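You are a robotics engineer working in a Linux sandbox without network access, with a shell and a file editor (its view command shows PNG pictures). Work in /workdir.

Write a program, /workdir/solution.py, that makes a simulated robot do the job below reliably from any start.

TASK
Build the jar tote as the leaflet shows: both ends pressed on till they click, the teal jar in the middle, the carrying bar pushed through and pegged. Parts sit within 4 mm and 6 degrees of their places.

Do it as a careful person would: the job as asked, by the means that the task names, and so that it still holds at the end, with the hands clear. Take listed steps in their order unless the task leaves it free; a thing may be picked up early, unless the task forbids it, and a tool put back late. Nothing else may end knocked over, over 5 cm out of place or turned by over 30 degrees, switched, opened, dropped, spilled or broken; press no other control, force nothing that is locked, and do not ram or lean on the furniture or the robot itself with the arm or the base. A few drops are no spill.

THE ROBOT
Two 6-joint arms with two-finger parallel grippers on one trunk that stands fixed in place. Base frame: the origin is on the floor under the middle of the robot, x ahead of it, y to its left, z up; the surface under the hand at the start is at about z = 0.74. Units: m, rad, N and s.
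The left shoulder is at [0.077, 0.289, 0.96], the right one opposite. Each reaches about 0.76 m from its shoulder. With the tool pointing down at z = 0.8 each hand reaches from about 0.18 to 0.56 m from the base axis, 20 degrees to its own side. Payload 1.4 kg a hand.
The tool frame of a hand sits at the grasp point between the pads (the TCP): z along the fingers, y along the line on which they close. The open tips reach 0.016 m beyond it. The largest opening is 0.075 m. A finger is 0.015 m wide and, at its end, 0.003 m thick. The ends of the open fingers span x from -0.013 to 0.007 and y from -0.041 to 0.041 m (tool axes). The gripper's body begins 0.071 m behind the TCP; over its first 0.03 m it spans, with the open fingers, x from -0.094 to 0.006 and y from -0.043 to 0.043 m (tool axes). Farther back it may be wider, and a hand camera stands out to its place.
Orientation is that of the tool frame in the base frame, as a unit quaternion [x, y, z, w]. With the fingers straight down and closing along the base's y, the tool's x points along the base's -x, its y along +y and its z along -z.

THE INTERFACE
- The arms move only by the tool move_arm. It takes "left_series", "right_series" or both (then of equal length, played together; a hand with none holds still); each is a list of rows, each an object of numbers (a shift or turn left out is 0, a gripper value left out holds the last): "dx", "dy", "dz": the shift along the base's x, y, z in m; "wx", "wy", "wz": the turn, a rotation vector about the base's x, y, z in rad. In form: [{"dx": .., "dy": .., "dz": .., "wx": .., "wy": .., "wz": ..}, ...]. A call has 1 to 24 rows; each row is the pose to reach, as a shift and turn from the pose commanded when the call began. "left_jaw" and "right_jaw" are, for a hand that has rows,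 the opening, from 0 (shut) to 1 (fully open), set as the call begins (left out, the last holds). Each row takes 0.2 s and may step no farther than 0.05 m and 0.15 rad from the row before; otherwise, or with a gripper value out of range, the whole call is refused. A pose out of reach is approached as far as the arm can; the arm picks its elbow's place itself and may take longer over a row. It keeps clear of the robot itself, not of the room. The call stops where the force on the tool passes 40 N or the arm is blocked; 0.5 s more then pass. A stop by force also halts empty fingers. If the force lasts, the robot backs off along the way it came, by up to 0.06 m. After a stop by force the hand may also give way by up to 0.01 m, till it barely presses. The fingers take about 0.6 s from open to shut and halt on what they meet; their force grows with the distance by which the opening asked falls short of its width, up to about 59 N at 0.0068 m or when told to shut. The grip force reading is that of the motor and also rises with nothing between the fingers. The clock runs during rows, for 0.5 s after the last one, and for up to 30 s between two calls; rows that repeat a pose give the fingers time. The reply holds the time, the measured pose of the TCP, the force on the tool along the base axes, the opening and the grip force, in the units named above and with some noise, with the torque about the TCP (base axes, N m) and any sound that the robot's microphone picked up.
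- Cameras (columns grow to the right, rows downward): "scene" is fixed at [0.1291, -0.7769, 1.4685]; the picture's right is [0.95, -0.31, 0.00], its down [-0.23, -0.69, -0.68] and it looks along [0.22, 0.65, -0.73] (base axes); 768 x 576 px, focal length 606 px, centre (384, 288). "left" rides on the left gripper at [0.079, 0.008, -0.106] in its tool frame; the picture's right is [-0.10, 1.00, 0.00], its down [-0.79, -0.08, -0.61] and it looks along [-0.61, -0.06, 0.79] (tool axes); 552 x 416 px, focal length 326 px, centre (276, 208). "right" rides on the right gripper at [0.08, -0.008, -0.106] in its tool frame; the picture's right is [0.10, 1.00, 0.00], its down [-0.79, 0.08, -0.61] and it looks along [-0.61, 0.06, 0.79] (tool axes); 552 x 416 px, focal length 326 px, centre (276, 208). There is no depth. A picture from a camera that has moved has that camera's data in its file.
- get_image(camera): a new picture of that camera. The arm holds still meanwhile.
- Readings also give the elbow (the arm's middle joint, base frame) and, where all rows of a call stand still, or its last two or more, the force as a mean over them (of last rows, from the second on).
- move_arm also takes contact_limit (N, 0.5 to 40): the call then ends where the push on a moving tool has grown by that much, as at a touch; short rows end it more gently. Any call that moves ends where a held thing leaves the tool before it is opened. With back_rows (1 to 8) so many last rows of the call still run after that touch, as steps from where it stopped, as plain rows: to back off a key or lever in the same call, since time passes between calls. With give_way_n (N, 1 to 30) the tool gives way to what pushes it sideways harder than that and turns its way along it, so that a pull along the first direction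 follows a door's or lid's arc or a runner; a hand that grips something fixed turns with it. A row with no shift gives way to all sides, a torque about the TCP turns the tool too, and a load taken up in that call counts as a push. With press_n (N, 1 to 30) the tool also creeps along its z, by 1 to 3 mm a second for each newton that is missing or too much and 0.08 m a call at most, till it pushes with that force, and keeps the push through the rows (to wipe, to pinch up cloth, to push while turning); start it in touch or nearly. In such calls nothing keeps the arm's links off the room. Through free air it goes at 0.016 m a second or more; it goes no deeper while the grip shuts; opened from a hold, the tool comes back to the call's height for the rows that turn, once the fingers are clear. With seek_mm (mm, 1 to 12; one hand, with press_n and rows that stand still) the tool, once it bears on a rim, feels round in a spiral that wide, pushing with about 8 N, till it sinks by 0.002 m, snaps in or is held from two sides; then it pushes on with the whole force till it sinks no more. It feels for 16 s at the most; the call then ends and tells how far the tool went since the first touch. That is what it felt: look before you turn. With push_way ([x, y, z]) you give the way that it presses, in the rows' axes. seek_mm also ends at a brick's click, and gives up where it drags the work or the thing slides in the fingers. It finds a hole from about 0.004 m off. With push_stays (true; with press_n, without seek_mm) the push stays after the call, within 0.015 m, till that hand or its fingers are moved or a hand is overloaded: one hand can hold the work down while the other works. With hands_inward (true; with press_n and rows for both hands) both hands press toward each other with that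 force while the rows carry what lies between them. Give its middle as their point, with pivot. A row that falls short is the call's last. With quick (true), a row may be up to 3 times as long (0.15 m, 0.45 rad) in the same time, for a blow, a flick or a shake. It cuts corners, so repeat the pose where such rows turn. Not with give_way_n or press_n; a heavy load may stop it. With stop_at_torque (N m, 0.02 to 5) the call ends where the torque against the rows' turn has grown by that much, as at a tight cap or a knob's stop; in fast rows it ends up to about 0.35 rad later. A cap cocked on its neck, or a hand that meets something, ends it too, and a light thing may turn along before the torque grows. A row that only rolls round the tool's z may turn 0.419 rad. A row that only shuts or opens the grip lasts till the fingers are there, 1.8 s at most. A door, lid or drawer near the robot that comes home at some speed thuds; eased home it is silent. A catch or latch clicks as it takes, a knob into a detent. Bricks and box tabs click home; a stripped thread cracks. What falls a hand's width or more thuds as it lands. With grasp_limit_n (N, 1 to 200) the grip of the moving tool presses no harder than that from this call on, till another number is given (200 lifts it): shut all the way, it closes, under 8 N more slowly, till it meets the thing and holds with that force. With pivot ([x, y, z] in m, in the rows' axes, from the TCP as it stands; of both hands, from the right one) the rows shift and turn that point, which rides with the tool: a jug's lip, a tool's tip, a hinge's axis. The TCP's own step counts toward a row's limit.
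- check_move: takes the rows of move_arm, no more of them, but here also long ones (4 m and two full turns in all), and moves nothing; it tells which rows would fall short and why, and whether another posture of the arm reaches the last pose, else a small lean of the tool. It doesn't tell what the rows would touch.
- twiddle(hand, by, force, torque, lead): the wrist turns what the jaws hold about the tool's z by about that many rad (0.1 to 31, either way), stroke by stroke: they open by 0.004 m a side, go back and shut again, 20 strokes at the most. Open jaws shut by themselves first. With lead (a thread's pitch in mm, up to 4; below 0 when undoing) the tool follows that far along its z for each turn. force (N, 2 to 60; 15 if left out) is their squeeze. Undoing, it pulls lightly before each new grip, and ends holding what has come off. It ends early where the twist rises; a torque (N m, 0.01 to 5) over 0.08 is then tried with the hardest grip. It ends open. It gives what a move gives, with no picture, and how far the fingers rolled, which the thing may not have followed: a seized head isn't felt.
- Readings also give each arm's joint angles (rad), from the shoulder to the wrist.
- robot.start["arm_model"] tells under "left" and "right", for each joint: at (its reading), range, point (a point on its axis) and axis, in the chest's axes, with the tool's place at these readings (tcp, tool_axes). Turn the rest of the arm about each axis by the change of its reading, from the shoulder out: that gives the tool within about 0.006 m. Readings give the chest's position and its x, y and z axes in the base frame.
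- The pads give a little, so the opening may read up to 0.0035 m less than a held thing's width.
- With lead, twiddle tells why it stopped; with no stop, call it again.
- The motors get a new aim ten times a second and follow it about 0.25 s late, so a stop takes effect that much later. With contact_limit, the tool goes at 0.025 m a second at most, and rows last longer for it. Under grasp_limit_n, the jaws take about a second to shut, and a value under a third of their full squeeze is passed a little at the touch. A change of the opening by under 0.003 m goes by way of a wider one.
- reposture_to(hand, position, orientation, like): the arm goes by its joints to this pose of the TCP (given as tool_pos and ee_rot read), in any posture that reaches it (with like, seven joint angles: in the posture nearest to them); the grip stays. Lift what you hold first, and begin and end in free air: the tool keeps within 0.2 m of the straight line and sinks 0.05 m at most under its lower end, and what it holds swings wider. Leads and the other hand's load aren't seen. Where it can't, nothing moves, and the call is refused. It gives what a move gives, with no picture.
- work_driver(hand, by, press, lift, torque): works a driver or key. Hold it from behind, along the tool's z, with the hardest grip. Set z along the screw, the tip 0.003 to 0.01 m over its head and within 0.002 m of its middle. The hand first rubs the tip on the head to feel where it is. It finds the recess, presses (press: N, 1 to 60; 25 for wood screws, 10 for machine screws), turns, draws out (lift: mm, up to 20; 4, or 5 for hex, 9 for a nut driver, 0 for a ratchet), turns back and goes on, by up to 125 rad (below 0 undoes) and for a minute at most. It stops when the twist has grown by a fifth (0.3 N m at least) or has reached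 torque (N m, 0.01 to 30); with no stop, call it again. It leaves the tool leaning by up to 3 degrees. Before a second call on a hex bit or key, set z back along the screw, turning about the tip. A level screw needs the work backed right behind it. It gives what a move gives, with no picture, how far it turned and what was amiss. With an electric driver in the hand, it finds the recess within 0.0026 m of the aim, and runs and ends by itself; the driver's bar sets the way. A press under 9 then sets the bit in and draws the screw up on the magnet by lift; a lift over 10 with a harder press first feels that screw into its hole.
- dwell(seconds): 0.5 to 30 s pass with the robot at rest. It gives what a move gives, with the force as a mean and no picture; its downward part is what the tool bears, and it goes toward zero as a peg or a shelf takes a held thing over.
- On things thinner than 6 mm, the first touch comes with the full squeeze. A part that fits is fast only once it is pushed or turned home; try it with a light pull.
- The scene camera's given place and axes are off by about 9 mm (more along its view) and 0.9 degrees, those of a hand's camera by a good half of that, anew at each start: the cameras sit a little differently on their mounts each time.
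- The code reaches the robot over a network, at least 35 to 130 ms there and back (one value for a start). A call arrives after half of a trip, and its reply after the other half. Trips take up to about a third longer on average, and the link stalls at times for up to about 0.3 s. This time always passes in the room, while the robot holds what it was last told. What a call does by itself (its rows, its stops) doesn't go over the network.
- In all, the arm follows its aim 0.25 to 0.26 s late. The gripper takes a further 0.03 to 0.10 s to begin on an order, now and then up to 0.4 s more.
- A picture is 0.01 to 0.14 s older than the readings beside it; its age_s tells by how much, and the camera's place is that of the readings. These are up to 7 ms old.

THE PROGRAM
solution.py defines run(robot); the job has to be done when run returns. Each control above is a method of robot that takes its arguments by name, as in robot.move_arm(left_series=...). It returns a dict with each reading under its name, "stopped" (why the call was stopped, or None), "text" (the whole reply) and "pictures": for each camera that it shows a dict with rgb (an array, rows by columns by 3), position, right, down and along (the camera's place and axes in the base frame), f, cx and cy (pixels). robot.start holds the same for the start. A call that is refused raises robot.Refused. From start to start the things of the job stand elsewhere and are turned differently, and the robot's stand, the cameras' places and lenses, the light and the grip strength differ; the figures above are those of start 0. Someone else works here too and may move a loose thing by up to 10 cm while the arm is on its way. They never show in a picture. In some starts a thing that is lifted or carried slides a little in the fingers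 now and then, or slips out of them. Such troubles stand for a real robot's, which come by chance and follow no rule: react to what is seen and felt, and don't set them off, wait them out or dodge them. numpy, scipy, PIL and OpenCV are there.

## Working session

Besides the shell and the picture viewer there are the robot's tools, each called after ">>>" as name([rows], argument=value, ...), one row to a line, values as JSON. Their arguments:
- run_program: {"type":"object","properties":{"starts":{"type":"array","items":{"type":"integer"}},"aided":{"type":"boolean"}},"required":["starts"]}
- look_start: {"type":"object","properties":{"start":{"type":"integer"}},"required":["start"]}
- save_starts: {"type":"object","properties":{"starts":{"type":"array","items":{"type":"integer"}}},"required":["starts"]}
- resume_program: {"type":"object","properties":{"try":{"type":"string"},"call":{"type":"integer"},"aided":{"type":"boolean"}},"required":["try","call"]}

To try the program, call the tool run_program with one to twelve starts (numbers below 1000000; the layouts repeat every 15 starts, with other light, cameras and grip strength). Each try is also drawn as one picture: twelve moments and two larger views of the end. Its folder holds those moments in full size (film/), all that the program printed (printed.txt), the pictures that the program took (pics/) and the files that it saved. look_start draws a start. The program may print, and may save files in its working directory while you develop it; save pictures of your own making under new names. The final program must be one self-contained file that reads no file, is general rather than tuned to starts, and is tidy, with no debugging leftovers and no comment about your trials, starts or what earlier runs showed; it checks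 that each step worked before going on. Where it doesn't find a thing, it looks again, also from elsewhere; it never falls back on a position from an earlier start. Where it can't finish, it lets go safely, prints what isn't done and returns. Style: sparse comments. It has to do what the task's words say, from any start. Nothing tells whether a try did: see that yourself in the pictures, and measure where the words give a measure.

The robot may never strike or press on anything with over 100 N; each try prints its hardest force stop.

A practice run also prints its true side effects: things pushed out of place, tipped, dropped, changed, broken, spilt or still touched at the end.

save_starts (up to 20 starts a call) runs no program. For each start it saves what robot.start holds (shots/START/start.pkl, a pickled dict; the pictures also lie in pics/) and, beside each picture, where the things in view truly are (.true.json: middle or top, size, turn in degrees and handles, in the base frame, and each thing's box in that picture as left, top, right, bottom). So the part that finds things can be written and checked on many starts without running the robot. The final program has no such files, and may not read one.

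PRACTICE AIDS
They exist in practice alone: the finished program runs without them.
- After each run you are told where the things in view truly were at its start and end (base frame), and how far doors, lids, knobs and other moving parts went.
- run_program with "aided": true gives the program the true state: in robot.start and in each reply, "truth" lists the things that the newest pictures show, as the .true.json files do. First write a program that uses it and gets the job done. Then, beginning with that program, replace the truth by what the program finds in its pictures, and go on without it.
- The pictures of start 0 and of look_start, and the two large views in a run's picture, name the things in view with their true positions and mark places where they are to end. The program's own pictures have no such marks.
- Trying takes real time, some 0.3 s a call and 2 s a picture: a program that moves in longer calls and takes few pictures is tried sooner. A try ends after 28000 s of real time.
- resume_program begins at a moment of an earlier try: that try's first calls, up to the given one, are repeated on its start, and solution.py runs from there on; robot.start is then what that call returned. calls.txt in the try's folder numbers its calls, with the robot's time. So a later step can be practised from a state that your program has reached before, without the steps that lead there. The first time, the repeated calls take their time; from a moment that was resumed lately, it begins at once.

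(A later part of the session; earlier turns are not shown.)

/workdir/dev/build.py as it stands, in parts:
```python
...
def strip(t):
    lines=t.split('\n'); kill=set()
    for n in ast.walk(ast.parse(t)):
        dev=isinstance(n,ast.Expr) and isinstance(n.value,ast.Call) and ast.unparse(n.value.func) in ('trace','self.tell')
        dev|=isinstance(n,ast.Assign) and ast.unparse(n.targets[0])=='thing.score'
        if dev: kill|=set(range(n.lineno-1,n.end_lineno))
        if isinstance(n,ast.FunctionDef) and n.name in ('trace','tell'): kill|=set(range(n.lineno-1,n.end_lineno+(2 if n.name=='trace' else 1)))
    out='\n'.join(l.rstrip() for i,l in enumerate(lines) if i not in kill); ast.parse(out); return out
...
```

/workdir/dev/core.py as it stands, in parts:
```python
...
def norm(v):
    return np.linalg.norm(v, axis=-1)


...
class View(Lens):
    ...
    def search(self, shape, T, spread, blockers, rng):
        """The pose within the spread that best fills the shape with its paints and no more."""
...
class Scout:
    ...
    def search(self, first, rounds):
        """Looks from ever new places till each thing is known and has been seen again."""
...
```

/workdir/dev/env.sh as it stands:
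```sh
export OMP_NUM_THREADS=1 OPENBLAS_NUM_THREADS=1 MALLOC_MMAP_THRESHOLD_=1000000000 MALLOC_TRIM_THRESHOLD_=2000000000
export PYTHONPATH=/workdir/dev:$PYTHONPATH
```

View /workdir/dev/m1.png

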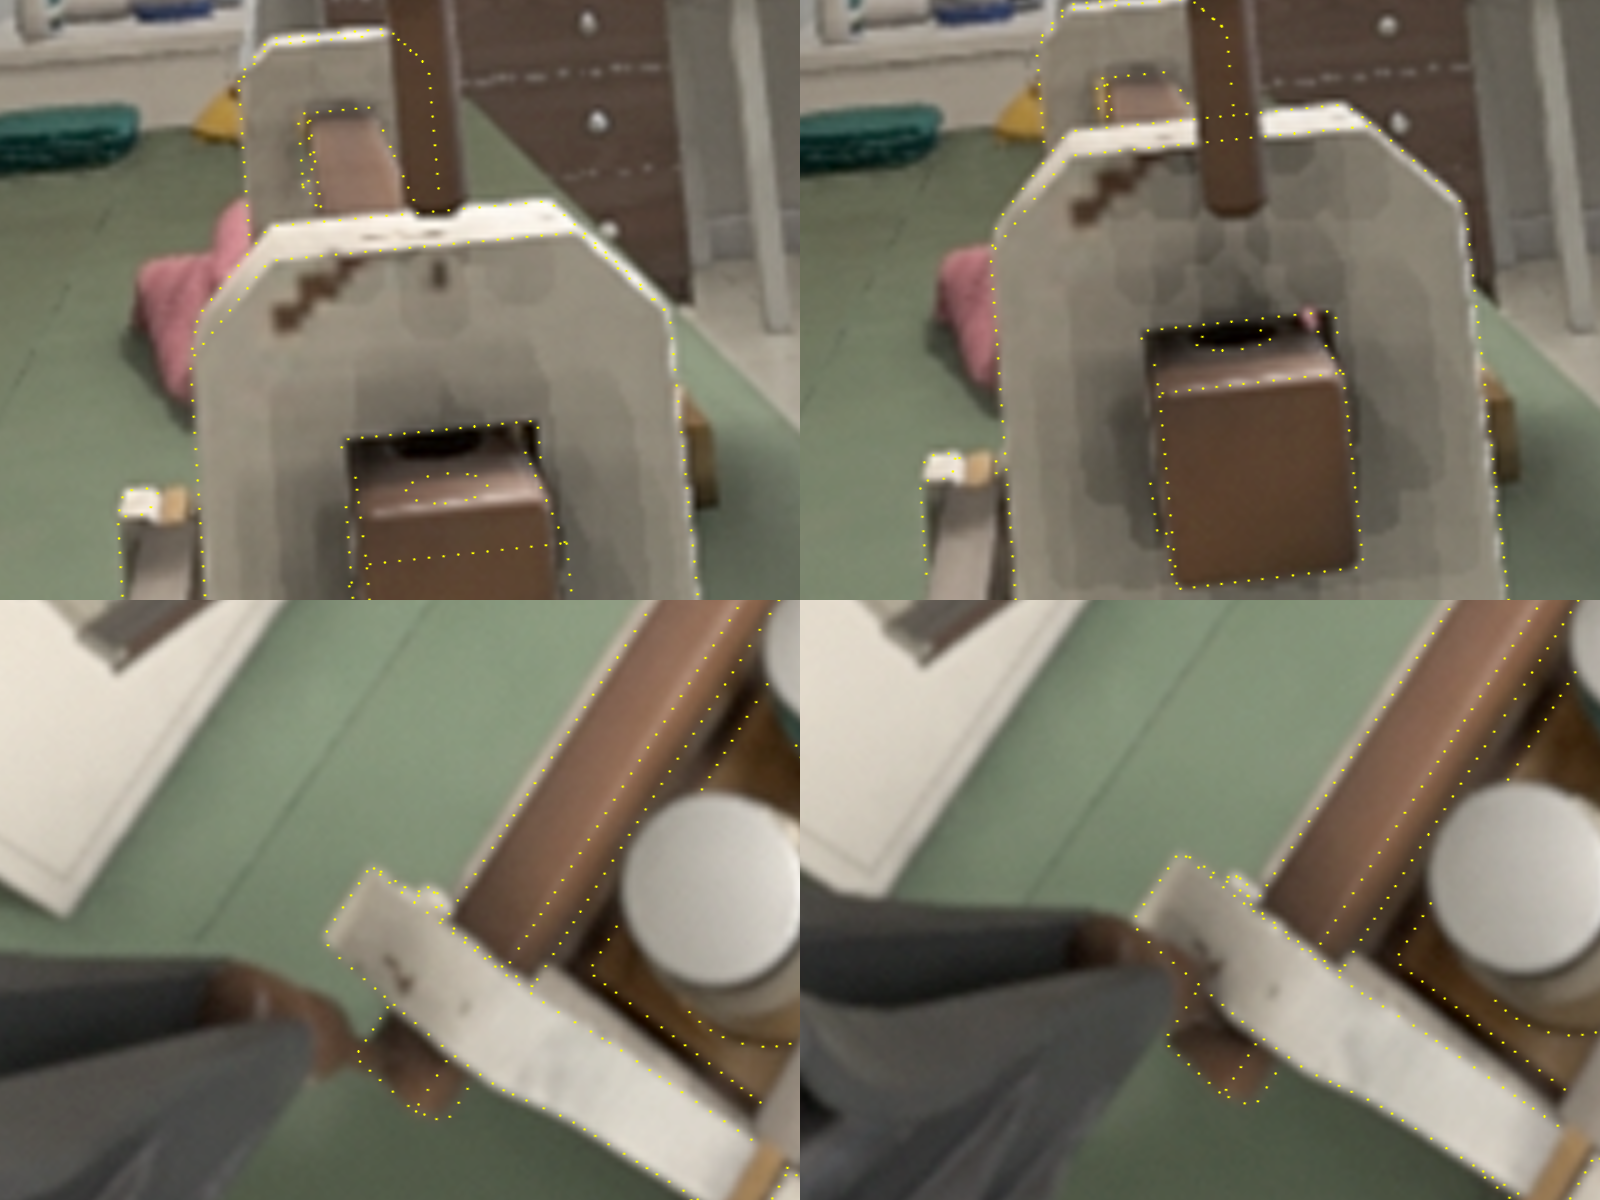

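```bash
cd /workdir/dev; . ./env.sh; cat > t_lu.py <<'E'
import re,sys,glob,collections,numpy as np
cnt=collections.Counter()
for run in sys.argv[1:]:
    kind=None; near=[]; watcher=False; last=None
    for l in open('/workdir/runs/%s/live.txt'%run):
        m=re.search(r'\] plan (\D+?) [\d.i]',l)
        if m: kind=m[1]; watcher=False
        m=re.search(r'^\[(\d+).*?\]\s+(near|in|high|seen|view|hover) (\[\[.*?\]\])',l)
        if m:
            v=np.array(eval(m[3]))
            if m[2]=='view': watcher=True
            if m[2]=='near': near.append(v)
            if m[2]=='seen': last=v
            if m[2]=='in' and near:
                cnt[kind,len(near)]+=1
                ax=0 if 'bar' in kind else 2; sg=-1 if 'bar' in kind else 1
                lag=[round((sg*v[:,ax]).max(),1) for v in near]; side=[round(np.linalg.norm(np.delete(v,ax,1),axis=1).max(),1) for v in near]
                if len(near)>=5 or max(lag[1:]+[0])>4 or max(side[2:]+[0])>3.5: print(run,m[1],kind,'lag',*lag,'side',*side)
                near=[]
        if kind=='peg' and '] left ' in l: print('      PEG',run,'watch',watcher,last.tolist(),l.split('left')[1].strip(),file=open('peg.txt','a'))
        if kind=='peg' and 'TROUBLE' in l: print('      PEG',run,l.strip(),file=open('peg.txt','a'))
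for k in sorted({k[0] for k in cnt}): print(k,[cnt[k,i] for i in range(1,7)])
E
rm -f peg.txt; python t_lu.py $(ls ../runs | grep -E '^03[34568]_'); grep -c "watch True" peg.txt; grep -c "watch False" peg.txt; python - <<'E'
import re
for l in open('peg.txt'):
    m=re.search(r'\[\[(.*?)\]\]',l)
    if not m or abs(float(m[1].split(',')[2]))>2.5: print(l.strip())
E
```

```text
033_start208 307 bar's first end lag 0.6 0.5 0.8 -0.1 -0.8 side 1.3 1.1 1.4 1.4 0.9
033_start210 442 peg lag -0.9 1.4 0.9 -0.3 1.5 0.0 side 0.7 1.2 0.2 0.8 0.2 0.3
033_start211 166 end lag -2.1 -0.0 -1.6 1.5 -0.2 side 1.1 0.7 0.8 1.8 1.0
033_start211 720 bar's first end lag 0.9 0.4 -0.2 0.3 0.6 side 1.3 0.9 1.6 1.3 0.5
033_start212 364 bar's first end lag -0.7 0.1 1.0 1.2 0.5 1.8 side 1.3 0.5 1.0 1.6 1.1 0.3
033_start212 495 peg lag -1.0 0.7 1.3 1.2 -0.7 side 0.4 1.0 0.7 1.1 0.3
034_start211 424 bar lag -0.0 2.2 1.7 2.3 2.5 2.1 side 1.8 2.0 1.2 2.2 2.1 1.8
034_start214 218 upper slat lag 1.0 1.0 2.3 1.6 -1.3 1.6 side 4.0 3.5 3.2 2.5 2.8 3.4
034_start214 381 bar's first end lag 1.3 -0.3 1.2 -0.0 0.0 1.5 side 2.1 3.4 1.3 0.6 1.9 1.3
034_start214 400 bar's first end lag 0.6 4.7 -0.5 0.3 3.3 side 1.7 0.9 1.3 1.3 1.0
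034_start214 468 peg lag 1.2 3.4 -4.9 -2.9 -1.2 0.2 side 1.0 1.3 0.6 0.5 1.2 0.6
034_start215 58 end lag -2.3 -1.4 -2.4 0.2 -4.9 side 3.2 1.8 1.2 2.5 2.0
034_start215 359 bar lag -1.5 -1.8 -0.8 1.0 0.6 side 2.8 2.8 2.6 2.7 1.0
034_start216 320 bar's first end lag 1.4 1.4 -0.4 -0.0 0.7 0.4 side 1.2 0.9 1.1 1.6 0.4 0.3
034_start217 144 lower slat lag 0.8 1.4 1.8 2.7 2.7 side 2.0 1.8 2.6 2.6 2.0
034_start217 369 bar's first end lag -1.0 0.2 -0.1 1.1 -0.3 0.1 side 2.6 2.1 2.0 1.9 1.9 1.7
034_start218 352 bar lag 0.7 1.0 0.8 0.5 0.1 side 0.8 0.9 1.5 1.1 0.9
034_start218 431 peg lag -1.0 0.3 0.6 1.1 0.5 side 1.5 1.0 0.7 1.0 0.3
034_start219 393 bar's first end lag -0.0 1.0 0.5 0.5 -0.2 side 1.1 1.2 0.9 1.1 0.4
034_start219 424 bar's first end lag 0.1 0.1 0.9 -0.8 -0.3 side 1.8 1.4 1.1 1.1 0.7
034_start220 85 end lag -0.4 5.0 3.6 3.6 0.1 side 1.8 0.8 1.9 1.3 0.4
034_start220 301 bar's first end lag -0.1 -0.4 0.8 0.8 0.2 side 2.1 0.9 1.0 1.3 0.9
034_start221 324 bar's first end lag 0.8 0.9 0.7 -0.2 -0.1 1.3 side 2.1 0.9 1.5 0.2 1.1 0.5
035_start223 385 peg lag 1.0 -0.3 1.1 0.5 3.5 side 0.8 1.3 1.3 1.6 0.7
035_start224 320 bar's first end lag 0.7 -0.2 -1.1 0.2 -0.4 side 0.4 1.9 1.6 1.0 0.8
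035_start225 439 peg lag 1.0 0.1 1.0 1.5 0.2 side 3.1 0.1 0.4 0.9 0.4
035_start226 355 bar's first end lag 0.7 1.0 0.5 0.3 0.4 side 1.4 0.7 1.3 1.1 0.3
035_start226 522 peg lag 1.3 1.6 1.1 -0.9 -0.3 side 0.5 1.4 1.3 0.9 1.0
035_start228 370 bar lag 1.7 3.0 2.9 2.8 1.8 side 1.9 1.6 2.6 2.2 1.8
035_start229 373 bar's first end lag -1.2 1.3 0.7 -0.0 -1.0 0.8 side 1.2 1.6 1.1 0.7 1.5 1.0
035_start231 90 end lag -1.0 1.6 -0.1 -2.5 -1.5 side 2.5 2.5 1.2 1.1 0.8
035_start231 352 bar lag -1.7 2.0 1.1 -0.3 0.1 side 1.5 1.9 2.0 1.3 1.3
035_start232 413 bar's first end lag 0.4 -1.1 -0.2 -0.1 0.4 side 1.3 0.8 0.5 0.9 0.5
035_start234 330 bar's first end lag 0.6 0.9 -0.0 -0.3 0.3 0.7 side 2.0 0.9 0.3 1.4 1.2 0.8
035_start234 436 peg lag -1.4 0.7 0.7 0.5 0.5 side 0.5 0.3 0.6 0.4 0.2
036_start236 332 bar's first end lag -0.6 -0.3 -0.9 -0.3 -0.4 side 1.5 1.2 1.0 0.4 0.8
036_start239 53 end lag -4.8 -1.5 2.2 -3.8 side 2.3 2.3 3.9 1.6
036_start239 339 bar's first end lag 0.1 0.5 0.8 -0.1 0.5 side 0.6 2.7 0.7 2.3 0.6
036_start240 54 end lag -2.8 -1.3 -0.7 -0.6 -0.6 side 1.9 1.8 1.6 0.7 0.9
036_start240 437 peg lag 0.3 1.2 0.6 0.1 -0.6 2.0 side 0.4 0.1 0.7 0.4 0.5 0.8
036_start241 343 bar's first end lag 0.1 0.6 0.8 0.6 0.0 side 1.6 1.4 1.1 1.4 1.0
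036_start243 448 peg lag -1.1 1.5 1.0 0.8 2.0 side 0.6 0.8 0.7 0.7 0.1
036_start244 339 bar's first end lag -1.1 -1.9 -0.0 0.6 -0.4 side 2.3 2.9 2.8 1.7 0.3
036_start244 358 bar's first end lag 0.9 -1.4 2.1 0.1 1.3 side 1.0 2.8 2.8 1.2 0.8
036_start245 353 bar's first end lag 0.6 0.9 -0.3 0.4 0.4 0.5 side 0.0 0.9 1.1 1.3 1.0 1.2
038_start250 54 end lag -0.8 0.9 -1.8 -4.8 side 2.3 0.8 3.7 1.7
038_start254 369 bar lag 0.4 1.0 0.6 2.0 2.5 2.1 side 0.2 1.5 0.7 1.3 2.1 0.9
bar [18, 20, 14, 5, 4, 2]
bar's first end [5, 8, 10, 10, 14, 8]
end [6, 37, 21, 19, 5, 0]
jar [44, 40, 5, 0, 0, 0]
lower slat [70, 17, 0, 1, 1, 0]
peg [26, 39, 26, 12, 7, 3]
teal jar [38, 5, 0, 1, 0, 0]
upper slat [65, 19, 2, 0, 0, 1]
32
56
PEG 034_start215 [397 t773 c77] TROUBLE the peg is not where it was
PEG 034_start216 [486 t883 c83] TROUBLE the peg does not go in
PEG 034_start219 watch True [[-0.4, 1.3, 2.8]] [-0.9  0.2  0.1  1.2  1.1  0. ] 0 True
PEG 034_start219 watch False [[-0.5, -0.5, 2.6]] [-1.   0.5  0.   0.   0.4  0. ] 0 True
PEG 035_start226 watch False [[-1.1, -0.6, 11.9]] [-0.4 -1.1  6.   1.   7.5 -0. ] 0 True
PEG 035_start226 [493 t957 c101] TROUBLE the peg does not sit well
PEG 035_start230 [370 t700 c69] TROUBLE the peg is not where it was
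PEG 035_start230 watch True [[0.7, 0.2, 3.0]] [ 0.3  0.2  0.4  1.  -0.9 -0. ] 0 True
PEG 036_start244 watch True [[0.5, -0.1, 2.7]] [-1.1 -0.4  0.2  0.3 -0.4 -0. ] 0 True
PEG 036_start245 watch False [[0.4, -0.3, 2.9]] [-0.6  0.   0.   0.4  0.9 -0. ] 0 True
PEG 036_start246 watch True [[1.2, -1.1, 13.8]] [-1.5 -1.6 17.8 -0.   3.6 -0. ] 0 True
PEG 036_start246 [436 t809 c75] TROUBLE the peg does not sit well
PEG 038_start254 watch False [[-2.5, 1.8, 12.7]] [ 3.   0.   0.1  1.   1.7 -0. ] 2 True
PEG 038_start254 [468 t921 c108] TROUBLE the peg did not stay in its place
PEG 038_start254 [741 t1690 c297] TROUBLE no peg was in sight
PEG 038_start254 [866 t2026 c375] TROUBLE no peg was in sight
PEG 038_start254 [986 t2357 c462] TROUBLE no peg was in sight
PEG 038_start254 [1104 t2679 c541] TROUBLE no peg was in sight
PEG 038_start254 [1239 t3067 c641] TROUBLE no peg was in sight
PEG 038_start254 [1356 t3400 c731] TROUBLE no peg was in sight
PEG 038_start254 [1469 t3722 c824] TROUBLE no peg was in sight
```

```bash
cd /workdir; ls; wc -l src/*.py; ls runs | tail -20; cat dev/env.sh; cat dev/sub.py
```

```text
dev
final_037.py
pics
runs
shots
solution.py
src
src_029
src_031
src_033
src_034
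src_036
start0
   116 src/a_math.py
    84 src/b_chain.py
   245 src/c_shapes.py
   318 src/d_view.py
   321 src/e_arm.py
   442 src/f_world.py
   242 src/g_find.py
   321 src/h_grasp.py
   312 src/i_skill.py
   201 src/j_job.py
  2602 total
036_start240
036_start241
036_start242
036_start243
036_start244
036_start245
036_start246
037_start247
037_start248
037_start249
037_start250
037_start251
037_start252
037_start253
037_start254
037_start255
037_start256
038_start250
038_start252
038_start254
export OMP_NUM_THREADS=1 OPENBLAS_NUM_THREADS=1 MALLOC_MMAP_THRESHOLD_=1000000000 MALLOC_TRIM_THRESHOLD_=2000000000
export PYTHONPATH=/workdir/dev:$PYTHONPATH
def sub(f,a,b):
    f=f if f.startswith('/') else '/workdir/src/'+f
    s=open(f).read(); assert s.count(a)==1,(f,s.count(a),a); open(f,'w').write(s.replace(a,b))
def between(f,a,b,new):
    f=f if f.startswith('/') else '/workdir/src/'+f
    s=open(f).read(); assert s.count(a)==1,(f,s.count(a),a); i=s.index(a); j=s.index(b,i+1) if b else len(s); open(f,'w').write(s[:i]+new+s[j:])
```

```bash
cd /workdir/src; cat a_math.py b_chain.py c_shapes.py
```

```text
"""Builds the jar tote: ends, slats, jars, carrying bar and pegs, each steered by the cameras."""
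import functools
import itertools
from collections import namedtuple

import cv2
import numpy as np
from scipy.sparse.csgraph import dijkstra
from scipy.spatial import ConvexHull, KDTree
from scipy.spatial.distance import cdist
from scipy.spatial.transform import Rotation

MM = 0.001
DEG = np.pi / 180
TABLE = 0.74
HANDS = ("left", "right")
EX, EY, EZ = np.eye(3)


class Trouble(Exception):
    """A step did not work out; the job goes on from what can be seen."""


# ---------------------------------------------------------------- poses

def unit(v):
    v = np.asarray(v, float)
    return v / np.maximum(np.linalg.norm(v, axis=-1, keepdims=True), 1e-12)


def skew(v):
    return np.array([[0, -v[2], v[1]], [v[2], 0, -v[0]], [-v[1], v[0], 0]])


def rot(w):
    angle = float(np.sqrt(np.dot(w, w)))
    if angle < 1e-9:
        return np.eye(3) + skew(w)
    k = skew(w) / angle
    return np.eye(3) + np.sin(angle) * k + (1 - np.cos(angle)) * k @ k


def rotvec(R):
    v = 0.5 * np.array([R[2, 1] - R[1, 2], R[0, 2] - R[2, 0], R[1, 0] - R[0, 1]])
    sine, cosine = np.sqrt(v @ v), 0.5 * (R[0, 0] + R[1, 1] + R[2, 2] - 1)
    if cosine < -0.95:
        return Rotation.from_matrix(R).as_rotvec()
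    return v if sine < 1e-9 else v * np.arctan2(sine, cosine) / sine


def pose(p=(0, 0, 0), R=None):
    T = np.eye(4)
    T[:3, 3] = p
    if R is not None:
        T[:3, :3] = R
    return T


def flat(x, y, z, yaw):
    return pose((x, y, z), rot(EZ * yaw))


def inv(T):
    return pose(-T[:3, :3].T @ T[:3, 3], T[:3, :3].T)


def carry(T, points):
    return np.asarray(points) @ T[:3, :3].T + T[:3, 3]


def screw(twist):
    return pose(twist[:3] + skew(twist[3:]) @ twist[:3] / 2, rot(twist[3:]))


def unscrew(T):
    w = rotvec(T[:3, :3])
    return np.concatenate([np.linalg.solve(np.eye(3) + skew(w) / 2, T[:3, 3]), w])


def shifted(T, by):
    return pose(T[:3, 3] + by, T[:3, :3])


def turned(T, w, about=None):
    about = T[:3, 3] if about is None else about
    R = rot(w)
    return pose(about + R @ (T[:3, 3] - about), R @ T[:3, :3])


def gap(A, B):
    """Shift and turn from pose A to pose B, along the axes of their common frame."""
    return np.concatenate([B[:3, 3] - A[:3, 3], rotvec(B[:3, :3] @ A[:3, :3].T)])


def stepped(T, step):
    return pose(T[:3, 3] + step[:3], rot(step[3:]) @ T[:3, :3])


def adjoint(T):
    A = np.zeros((6, 6))
    A[:3, :3] = A[3:, 3:] = T[:3, :3]
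    A[:3, 3:] = skew(T[:3, 3]) @ T[:3, :3]
    return A


def yaw_of(v):
    return np.arctan2(v[1], v[0])


def wrap(angle, period=2 * np.pi):
    return (angle + period / 2) % period - period / 2


def norm(v):
    return np.linalg.norm(v, axis=-1)

# ---------------------------------------------------------------- kinematics

JOINTS = [0, 1, 3, 4, 5, 6]
HOME = np.array([0, 0, 1, 1, 1, 0]) * np.pi / 2
AXES = np.array([EZ, EY, EY, EY, EX, EZ])


def swing(axis, point, angles):
    k = skew(axis)
    angles = np.asarray(angles)[..., None, None]
    T = np.zeros(angles.shape[:-2] + (4, 4))
    T[..., :3, :3] = np.eye(3) + np.sin(angles) * k + (1 - np.cos(angles)) * (k @ k)
    T[..., :3, 3] = point - T[..., :3, :3] @ point
    T[..., 3, 3] = 1
    return T


class Chain:
    """One arm's joints, counted from the posture with the upper arm up and the tool down."""

    def __init__(self, start, hand):
        model = start["arm_model"][hand]
        chest = pose(start["chest position"], np.transpose(start["chest axes"]))
        at = np.array(model["at"])[JOINTS]
        self.first = chest @ pose(model["tcp"], Rotation.from_matrix(np.transpose(model["tool_axes"])).as_matrix())
        moved, points, sense = np.eye(4), [], []
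        for i, j in enumerate(JOINTS):
            axis, point = chest[:3, :3] @ unit(model["axis"][j]), carry(chest, model["point"][j])
            points.append(carry(moved, point))
            sense.append(np.sign(moved[:3, :3] @ axis @ AXES[i]))
            moved = moved @ swing(axis, point, HOME[i] - at[i])
        self.points = np.array(points)
        self.points[:, 1] = points[0][1]
        self.points[4:] = (points[5][0], points[0][1], points[4][2])
        self.home = pose((moved @ self.first)[:3, 3], np.diag([-1.0, 1.0, -1.0]))
        self.wrist = carry(inv(self.home), self.points[4])
        ends = (np.array(model["range"])[JOINTS].T - HOME) * sense
        self.low, self.high = ends.min(0), ends.max(0)

    def links(self, q):
        frames = [swing(AXES[0], self.points[0], q[..., 0])]
        for i in range(1, 6):
            frames.append(frames[-1] @ swing(AXES[i], self.points[i], q[..., i]))
        return np.stack(frames, -3)

    def tool(self, q):
        return self.links(q)[..., 5, :, :] @ self.home

    def twists(self, q):
        """Each joint's motion as shift and turn about the base origin, one column a joint."""
        frames = self.links(q)
        axes = np.einsum("...jab,jb->...ja", frames[..., :3, :3], AXES)
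        points = np.einsum("...jab,jb->...ja", frames[..., :3, :3], self.points) + frames[..., :3, 3]
        return np.concatenate([np.cross(points, axes), axes], -1).swapaxes(-1, -2)

    def weight(self, q, load=0.0):
        """Gravity torque on each joint."""
        frames, twists, p = self.links(q), self.twists(q), self.points
        lumps = [(1, 1.2, (p[1] + p[2]) / 2), (2, 1.0, (p[2] + p[3]) / 2), (3, 0.45, p[4] + 0.04 * EX),
                 (4, 0.4, p[4] - 0.035 * EZ), (5, 0.6, p[4] - 0.076 * EZ), (5, load, self.home[:3, 3])]
        torque = np.zeros(q.shape)
        for link, mass, point in lumps:
            at = frames[..., link, :3, :3] @ point + frames[..., link, :3, 3]
            rise = twists[..., 2, :] + twists[..., 3, :] * at[..., 1:2] - twists[..., 4, :] * at[..., :1]
            torque[..., :link + 1] -= 9.81 * mass * rise[..., :link + 1]
        return torque

    def solve(self, T):
        """Joint angles for tool poses, NaN where the arm is too short."""
        planar = (self.points - self.points[0]) @ np.array([1, 0, 1j])
        upper, fore, hand = np.diff(planar[1:5])
        wrist = T[..., :3, :3] @ self.wrist + T[..., :3, 3] - self.points[0]
        turn = np.arctan2(wrist[..., 1], wrist[..., 0])
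        R = swing(EZ, np.zeros(3), -turn)[..., :3, :3] @ T[..., :3, :3] @ self.home[:3, :3].T
        pitch = np.arctan2(R[..., 0, 2], R[..., 2, 2])
        span = norm(wrist[..., :2]) + 1j * wrist[..., 2] - planar[1] - hand * np.exp(-1j * pitch)
        cosine = (abs(span) ** 2 - abs(upper) ** 2 - abs(fore) ** 2) / (2 * abs(upper * fore))
        bend = np.arccos(np.clip(cosine, -1, 1))
        elbow = bend + np.angle(fore / upper)
        shoulder = np.angle((upper + fore * np.exp(-1j * elbow)) / span)
        q = np.stack([turn, shoulder, elbow, wrap(pitch - shoulder - elbow), -np.arcsin(np.clip(R[..., 1, 2], -1, 1)),
                      np.arctan2(R[..., 1, 0], R[..., 1, 1])], -1)
        return np.where((abs(cosine) < 1)[..., None], q, np.nan)

# ---------------------------------------------------------------- shapes, drawn in millimetres

GREEN, DARK, LIGHT, WHITE, GREY, TEAL, BLACK = range(7)


def circle(radius, z, x=0.0, y=0.0, sides=24):
    a = np.arange(sides) * 2 * np.pi / sides
    return np.c_[x + radius * np.cos(a), y + radius * np.sin(a), np.full(sides, z)]


def oblong(x0, x1, y0, y1, z):
    return [(x0, y0, z), (x1, y0, z), (x1, y1, z), (x0, y1, z)]


def mirrored(half):
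    return half + [(-y, z) for y, z in half[::-1]]


class Shape:
    """Edges to match in pictures, and convex lumps that hide things and stand in the way."""

    def __init__(self):
        self.edges, self.lumps = [], []

    def loft(self, rings, paint, solid=True, bevel=0):
        """A skin over rings that run anticlockwise round its axis; clockwise ones make a hole."""
        rings = np.array(rings, float) * MM
        ahead = np.roll(rings, -1, 1)
        sides = unit(np.cross((ahead - rings)[:-1] + (ahead - rings)[1:], np.diff(rings, axis=0)))
        cap = np.broadcast_to(unit(rings[-1].mean(0) - rings[0].mean(0)), rings[:1].shape)
        faces = np.concatenate([-cap, sides, cap])
        for a, b, left, right in ((rings, ahead, faces[:-1], faces[1:]),
                                  (rings[:-1], rings[1:], np.roll(sides, 1, 1), sides)):
            for row in np.concatenate([a, b, left, right], -1).reshape(-1, 12):
                self.edges.append(np.r_[row, paint, bevel * MM])
        if solid:
            step = 2 if rings.shape[1] > 12 else 1
            self.lumps += [(np.r_[a[::step], b[::step]], paint) for a, b in zip(rings, rings[1:])]
        return self

    def box(self, x0, x1, y0, y1, z0, z1, paint, bevel=0):
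        return self.loft([oblong(x0, x1, y0, y1, z) for z in (z0, z1)], paint, bevel=bevel)

    def lathe(self, profile, paint, x=0.0, y=0.0, sides=24):
        return self.loft([circle(r, z, x, y, sides) for r, z in profile], paint)

    def bore(self, radius, z0, z1, paint, x=0.0, y=0.0):
        return self.loft([circle(radius, z, x, y)[::-1] for z in (z0, z1)], paint, solid=False)

    def plate(self, outline, half, paint, solid=True):
        return self.loft([[(x, y, z) for y, z in outline] for x in (-half, half)], paint, solid)

    def join(self, other, shift):
        self.edges += [row + np.r_[shift, shift, np.zeros(8)] for row in other.edges]
        self.lumps += [(points + shift, paint) for points, paint in other.lumps]
        return self

    def done(self, spacing=0.005):
        edges = np.array(self.edges)
        pieces = np.ceil(norm(edges[:, 3:6] - edges[:, :3]) / 0.012).astype(int)
        self.group = np.repeat(np.arange(len(edges)), pieces)
        edges = edges[self.group]
        self.step = (edges[:, 3:6] - edges[:, :3]) / pieces[self.group, None]
        self.start = edges[:, :3] + self.step * np.concatenate([np.arange(n) for n in pieces])[:, None]
        self.left, self.right, self.paint = edges[:, 6:9], edges[:, 9:12], edges[:, 12].astype(int)
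        self.sharp, self.bevel = (self.left * self.right).sum(1) < 0.6, edges[:, 13]
        hulls = [ConvexHull(points) for points, _ in self.lumps]
        planes = [np.unique(np.round(hull.equations, 6), axis=0) for hull in hulls]
        most = max(map(len, planes))
        self.planes = np.array([np.r_[p, np.repeat(p[:1], most - len(p), 0)] for p in planes])
        self.corners = np.unique(np.concatenate([points for points, _ in self.lumps]), axis=0)
        self.low, self.high = self.corners.min(0), self.corners.max(0)
        self.middle, self.radius = (self.low + self.high) / 2, norm(self.high - self.low) / 2
        self.bounds = np.c_[np.r_[np.eye(3), -np.eye(3)], np.r_[-self.high, self.low]][None]
        self.sprinkle(hulls, spacing)
        return self

    def sprinkle(self, hulls, spacing):
        rng, dots = np.random.default_rng(0), []
        for hull, (_, paint) in zip(hulls, self.lumps):
            corners = hull.points[hull.simplices]
            area = norm(np.cross(corners[:, 1] - corners[:, 0], corners[:, 2] - corners[:, 0]))
            face = rng.choice(len(area), int(hull.area / spacing ** 2) + 1, p=area / area.sum())
            points = np.einsum("nc,ncd->nd", rng.dirichlet([1, 1, 1], len(face)), corners[face])
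            dots.append(np.c_[points, hull.equations[face, :3], np.full(len(face), paint)])
        dots = rng.permutation(np.concatenate(dots))
        dots = dots[self.distance(dots[:, :3] + 0.2 * MM * dots[:, 3:6]) > 0]
        self.dots, self.normals, self.dot_paint = dots[:, :3], dots[:, 3:6], dots[:, 6].astype(int)
        cloud = np.r_[self.corners, self.dots]
        self.tree, self.spacing = KDTree(cloud), spacing
        chosen, apart = [], norm(cloud - self.middle)
        for _ in range(48):
            chosen.append(cloud[apart.argmax()])
            apart = np.minimum(apart, norm(cloud - chosen[-1]))
        self.probes = np.array(chosen)

    def distance(self, points):
        planes = self.planes.reshape(-1, 4)
        return (points @ planes[:, :3].T + planes[:, 3]).reshape(-1, *self.planes.shape[:2]).max(2).min(1)

    def apart(self, points):
        """The distance, truer off edges and corners than the planes alone give it."""
        planes = self.distance(points)
        rounded = np.sqrt(np.maximum(self.tree.query(points)[0] ** 2 - 2 * self.spacing ** 2, 0))
        return np.where(planes > 0, np.maximum(planes, rounded), planes)

    def hides(self, eye, points, grow):
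        hidden = np.ones(len(points), bool)
        for planes in (self.bounds, self.planes):
            outside = planes[..., :3] @ eye + planes[..., 3] - grow
            rate = ((points[hidden] - eye) @ planes.reshape(-1, 4)[:, :3].T).reshape(-1, *outside.shape) + 1e-12
            t = -outside / rate
            hidden[hidden] = (np.where(rate < 0, t, 0).max(2) < np.where(rate > 0, t, 1).min(2)).any(1)
            if not hidden.any():
                break
        return hidden


class Cluster:
    """Shapes, each at its place, that are matched in pictures as one."""

    def __init__(self, members):
        self.members = [(shape, inv(T)) for shape, T in members]
        for name in ("start", "dots", "probes"):
            setattr(self, name, np.concatenate([carry(T, getattr(shape, name)) for shape, T in members]))
        for name in ("step", "left", "right", "normals"):
            setattr(self, name, np.concatenate([getattr(shape, name) @ T[:3, :3].T for shape, T in members]))
        for name in ("paint", "sharp", "bevel", "dot_paint"):
            setattr(self, name, np.concatenate([getattr(shape, name) for shape, _ in members]))
        self.group = np.concatenate([shape.group + 600 * i for i, (shape, _) in enumerate(members)])
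        mixed = np.random.default_rng(0).permutation(len(self.dots))[:4000]
        self.dots, self.normals, self.dot_paint = self.dots[mixed], self.normals[mixed], self.dot_paint[mixed]
        self.middle = (self.probes.min(0) + self.probes.max(0)) / 2
        self.radius = norm(self.probes - self.middle).max() + 0.005

    def hides(self, eye, points, grow):
        hidden = np.zeros(len(points), bool)
        for shape, back in self.members:
            if not hidden.all():
                hidden[~hidden] = shape.hides(carry(back, eye), carry(back, points[~hidden]), grow)
        return hidden


SEATS = {"end": np.array([(-35, 0, 7.5), (35, 0, 7.5)]) * MM, "peg": np.array([(0, -27, 6), (0, 27, 6)]) * MM}


def floor_shape():
    floor = Shape().box(-130, 130, -55, 55, 0, 12, DARK, 1.4).box(-101, 101, -33, 33, 12, 17.5, LIGHT)
    for x in (-68, 0, 68):
        floor.bore(26.4, 12, 17.5, LIGHT, x)
    for x, y in itertools.product((-115, 115), (-20, 20)):
        floor.lathe([(2.9, 12), (2.9, 22), (1, 23)], LIGHT, x, y, 12)
    return floor


def end_shape():
    post = [(55, 0), (55, 71.8), (48, 71.8), (46.7, 69.3), (46.7, 14)]
    body, head = [(39.45, 14), (39.45, 67.5), (21.9, 124.5)], [(21.9, 163), (14.2, 171)]
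    cheek = [(8.9, 137.2), (21.9, 137.2), (21.9, 155), (8.9, 155)]
    end = Shape().plate(mirrored(post + body + head), 7.9, WHITE, solid=False)
    end.plate(mirrored([(-8.9, 137.2), (-8.9, 155)]), 7.9, WHITE, solid=False)
    middles = [(55, 0), (55, 14)], body, [(21.9, 124.5), (21.9, 137.2)], [(21.9, 155)] + head
    for outline in [*map(mirrored, middles), post, cheek, np.multiply(post, (-1, 1)), np.multiply(cheek, (-1, 1))]:
        end.lumps += Shape().plate(outline, 7.9, WHITE).lumps
    return end


def slat_shape():
    slat = Shape().box(-105.9, 105.9, -5.9, 5.9, 0, 28, GREY, 0.5)
    return slat.box(-127, -105.9, -2.95, 2.95, 0, 28, LIGHT).box(105.9, 127, -2.95, 2.95, 0, 28, LIGHT)


def bar_shape():
    """The holes are countersunk, so their rims show below the bar's faces."""
    bar = Shape().box(-147, 147, -7.9, 7.9, -7.9, 7.9, DARK, 1)
    bar.bore(3.5, -7.4, 7.4, DARK, -132).bore(3.5, -7.4, 7.4, DARK, 132)
    bar.lumps = [Shape().box(x0, x1, -7.9, 7.9, -z, z, DARK).lumps[0]
                 for x0, x1, z in ((-147, -137, 7.9), (-137, 137, 7.4), (-127, 127, 7.9), (137, 147, 7.9))]
    return bar


def peg_shape():
    shank = [(2.13, 0), (2.88, 0.9), (2.88, 21.7)]
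    head = [(6.9, 21.7), (6.9, 29.6), (5.27, 33.9), (6.9, 39.2), (6.9, 50.55), (5.5, 52.2)]
    return Shape().lathe(shank, DARK, sides=16).lathe(head, DARK, sides=16)


def jar_shape(paint):
    jar = Shape().lathe([(19.7, 0), (25, 4.1), (25, 40), (20.6, 48.5)], paint, sides=32)
    return jar.lathe([(21.35, 49), (21.35, 60)], GREY, sides=32)


def stand_shape():
    stand = Shape().box(-65, 65, -65, 65, 0, 7.5, LIGHT)
    for x in (-55.8, -26.2, 14.2, 43.8):
        stand.box(x, x + 12, -65, 65, 7.5, 36, LIGHT)
    return stand


def block_shape():
    block = Shape().box(-22.5, 22.5, -50, 50, 0, 28, LIGHT, 0.7)
    return block.bore(4.3, 6, 28, LIGHT, y=-27).bore(4.3, 6, 28, LIGHT, y=27)


def make_shapes():
    shapes = {"floor": floor_shape(), "end": end_shape(), "slat": slat_shape(), "bar": bar_shape(),
              "peg": peg_shape(), "stand": stand_shape(), "block": block_shape(),
              "full stand": stand_shape().join(end_shape(), SEATS["end"][0]).join(end_shape(), SEATS["end"][1]),
              "jar": jar_shape(WHITE), "teal jar": jar_shape(TEAL)}
    return {kind: shape.done(0.002 if kind == "peg" else 0.005) for kind, shape in shapes.items()}


SHAPES = make_shapes()

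# A finger's cross sections: back and front in the tool's x, inner and outer face, height along the tool's z.
FINGER = np.array([(-66, 7.4, 3.5, 22.8, -48), (-27.9, 7.2, 0.7, 7.5, -10.8), (-5.5, 7.1, 0.1, 2.8, 16)])
PALM = Shape().box(-95, 7, -64, 64, -92, -48, BLACK).done(0.03)


def fingers(opening):
    """Both fingers at an opening in millimetres."""
    half, shape = opening / 2, Shape()
    shape.loft([oblong(x0, x1, half + y0, half + y1, z) for x0, x1, y0, y1, z in FINGER], BLACK)
    shape.loft([oblong(x0, x1, -half - y1, -half - y0, z) for x0, x1, y0, y1, z in FINGER], BLACK)
    return shape.done(0.008)


@functools.lru_cache(maxsize=64)
def hand_balls(opening):
    """Balls, as centre and radius in the tool's frame, that fill a hand; the fingers' come last."""
    half = opening / 2
    balls = [(85, 0, -118, 22)] + [(x, 0, -126, 11) for x in (55, 35, 15, -5)]
    balls += [(-44, 0, z, 31) for z in (-105, -135, -165)] + [(-80, 0, -100, 19)]
    balls += [(x, y, -72, 19) for x in (-78, -44, -10) for y in (-32, 0, 32)]
    balls += [(x, y, -55, 11) for x in np.linspace(-86, -2, 5) for y in (-half - 17, half + 17)]
    for z, count in ((13.5, 2), (5, 3), (-4, 3), (-14, 3), (-26, 3), (-40, 3)):
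        back, front, inner, outer = (np.interp(z, FINGER[:, 4], column) for column in FINGER.T[:4])
        radius = max(2.5, (outer - inner) / 2)
        for x, side in itertools.product(np.linspace(back + radius, front - radius, count), (-1, 1)):
            balls.append((x, side * (half + outer - radius), z, radius))
    return np.array(balls) * MM


FINGER_BALLS = 34
```

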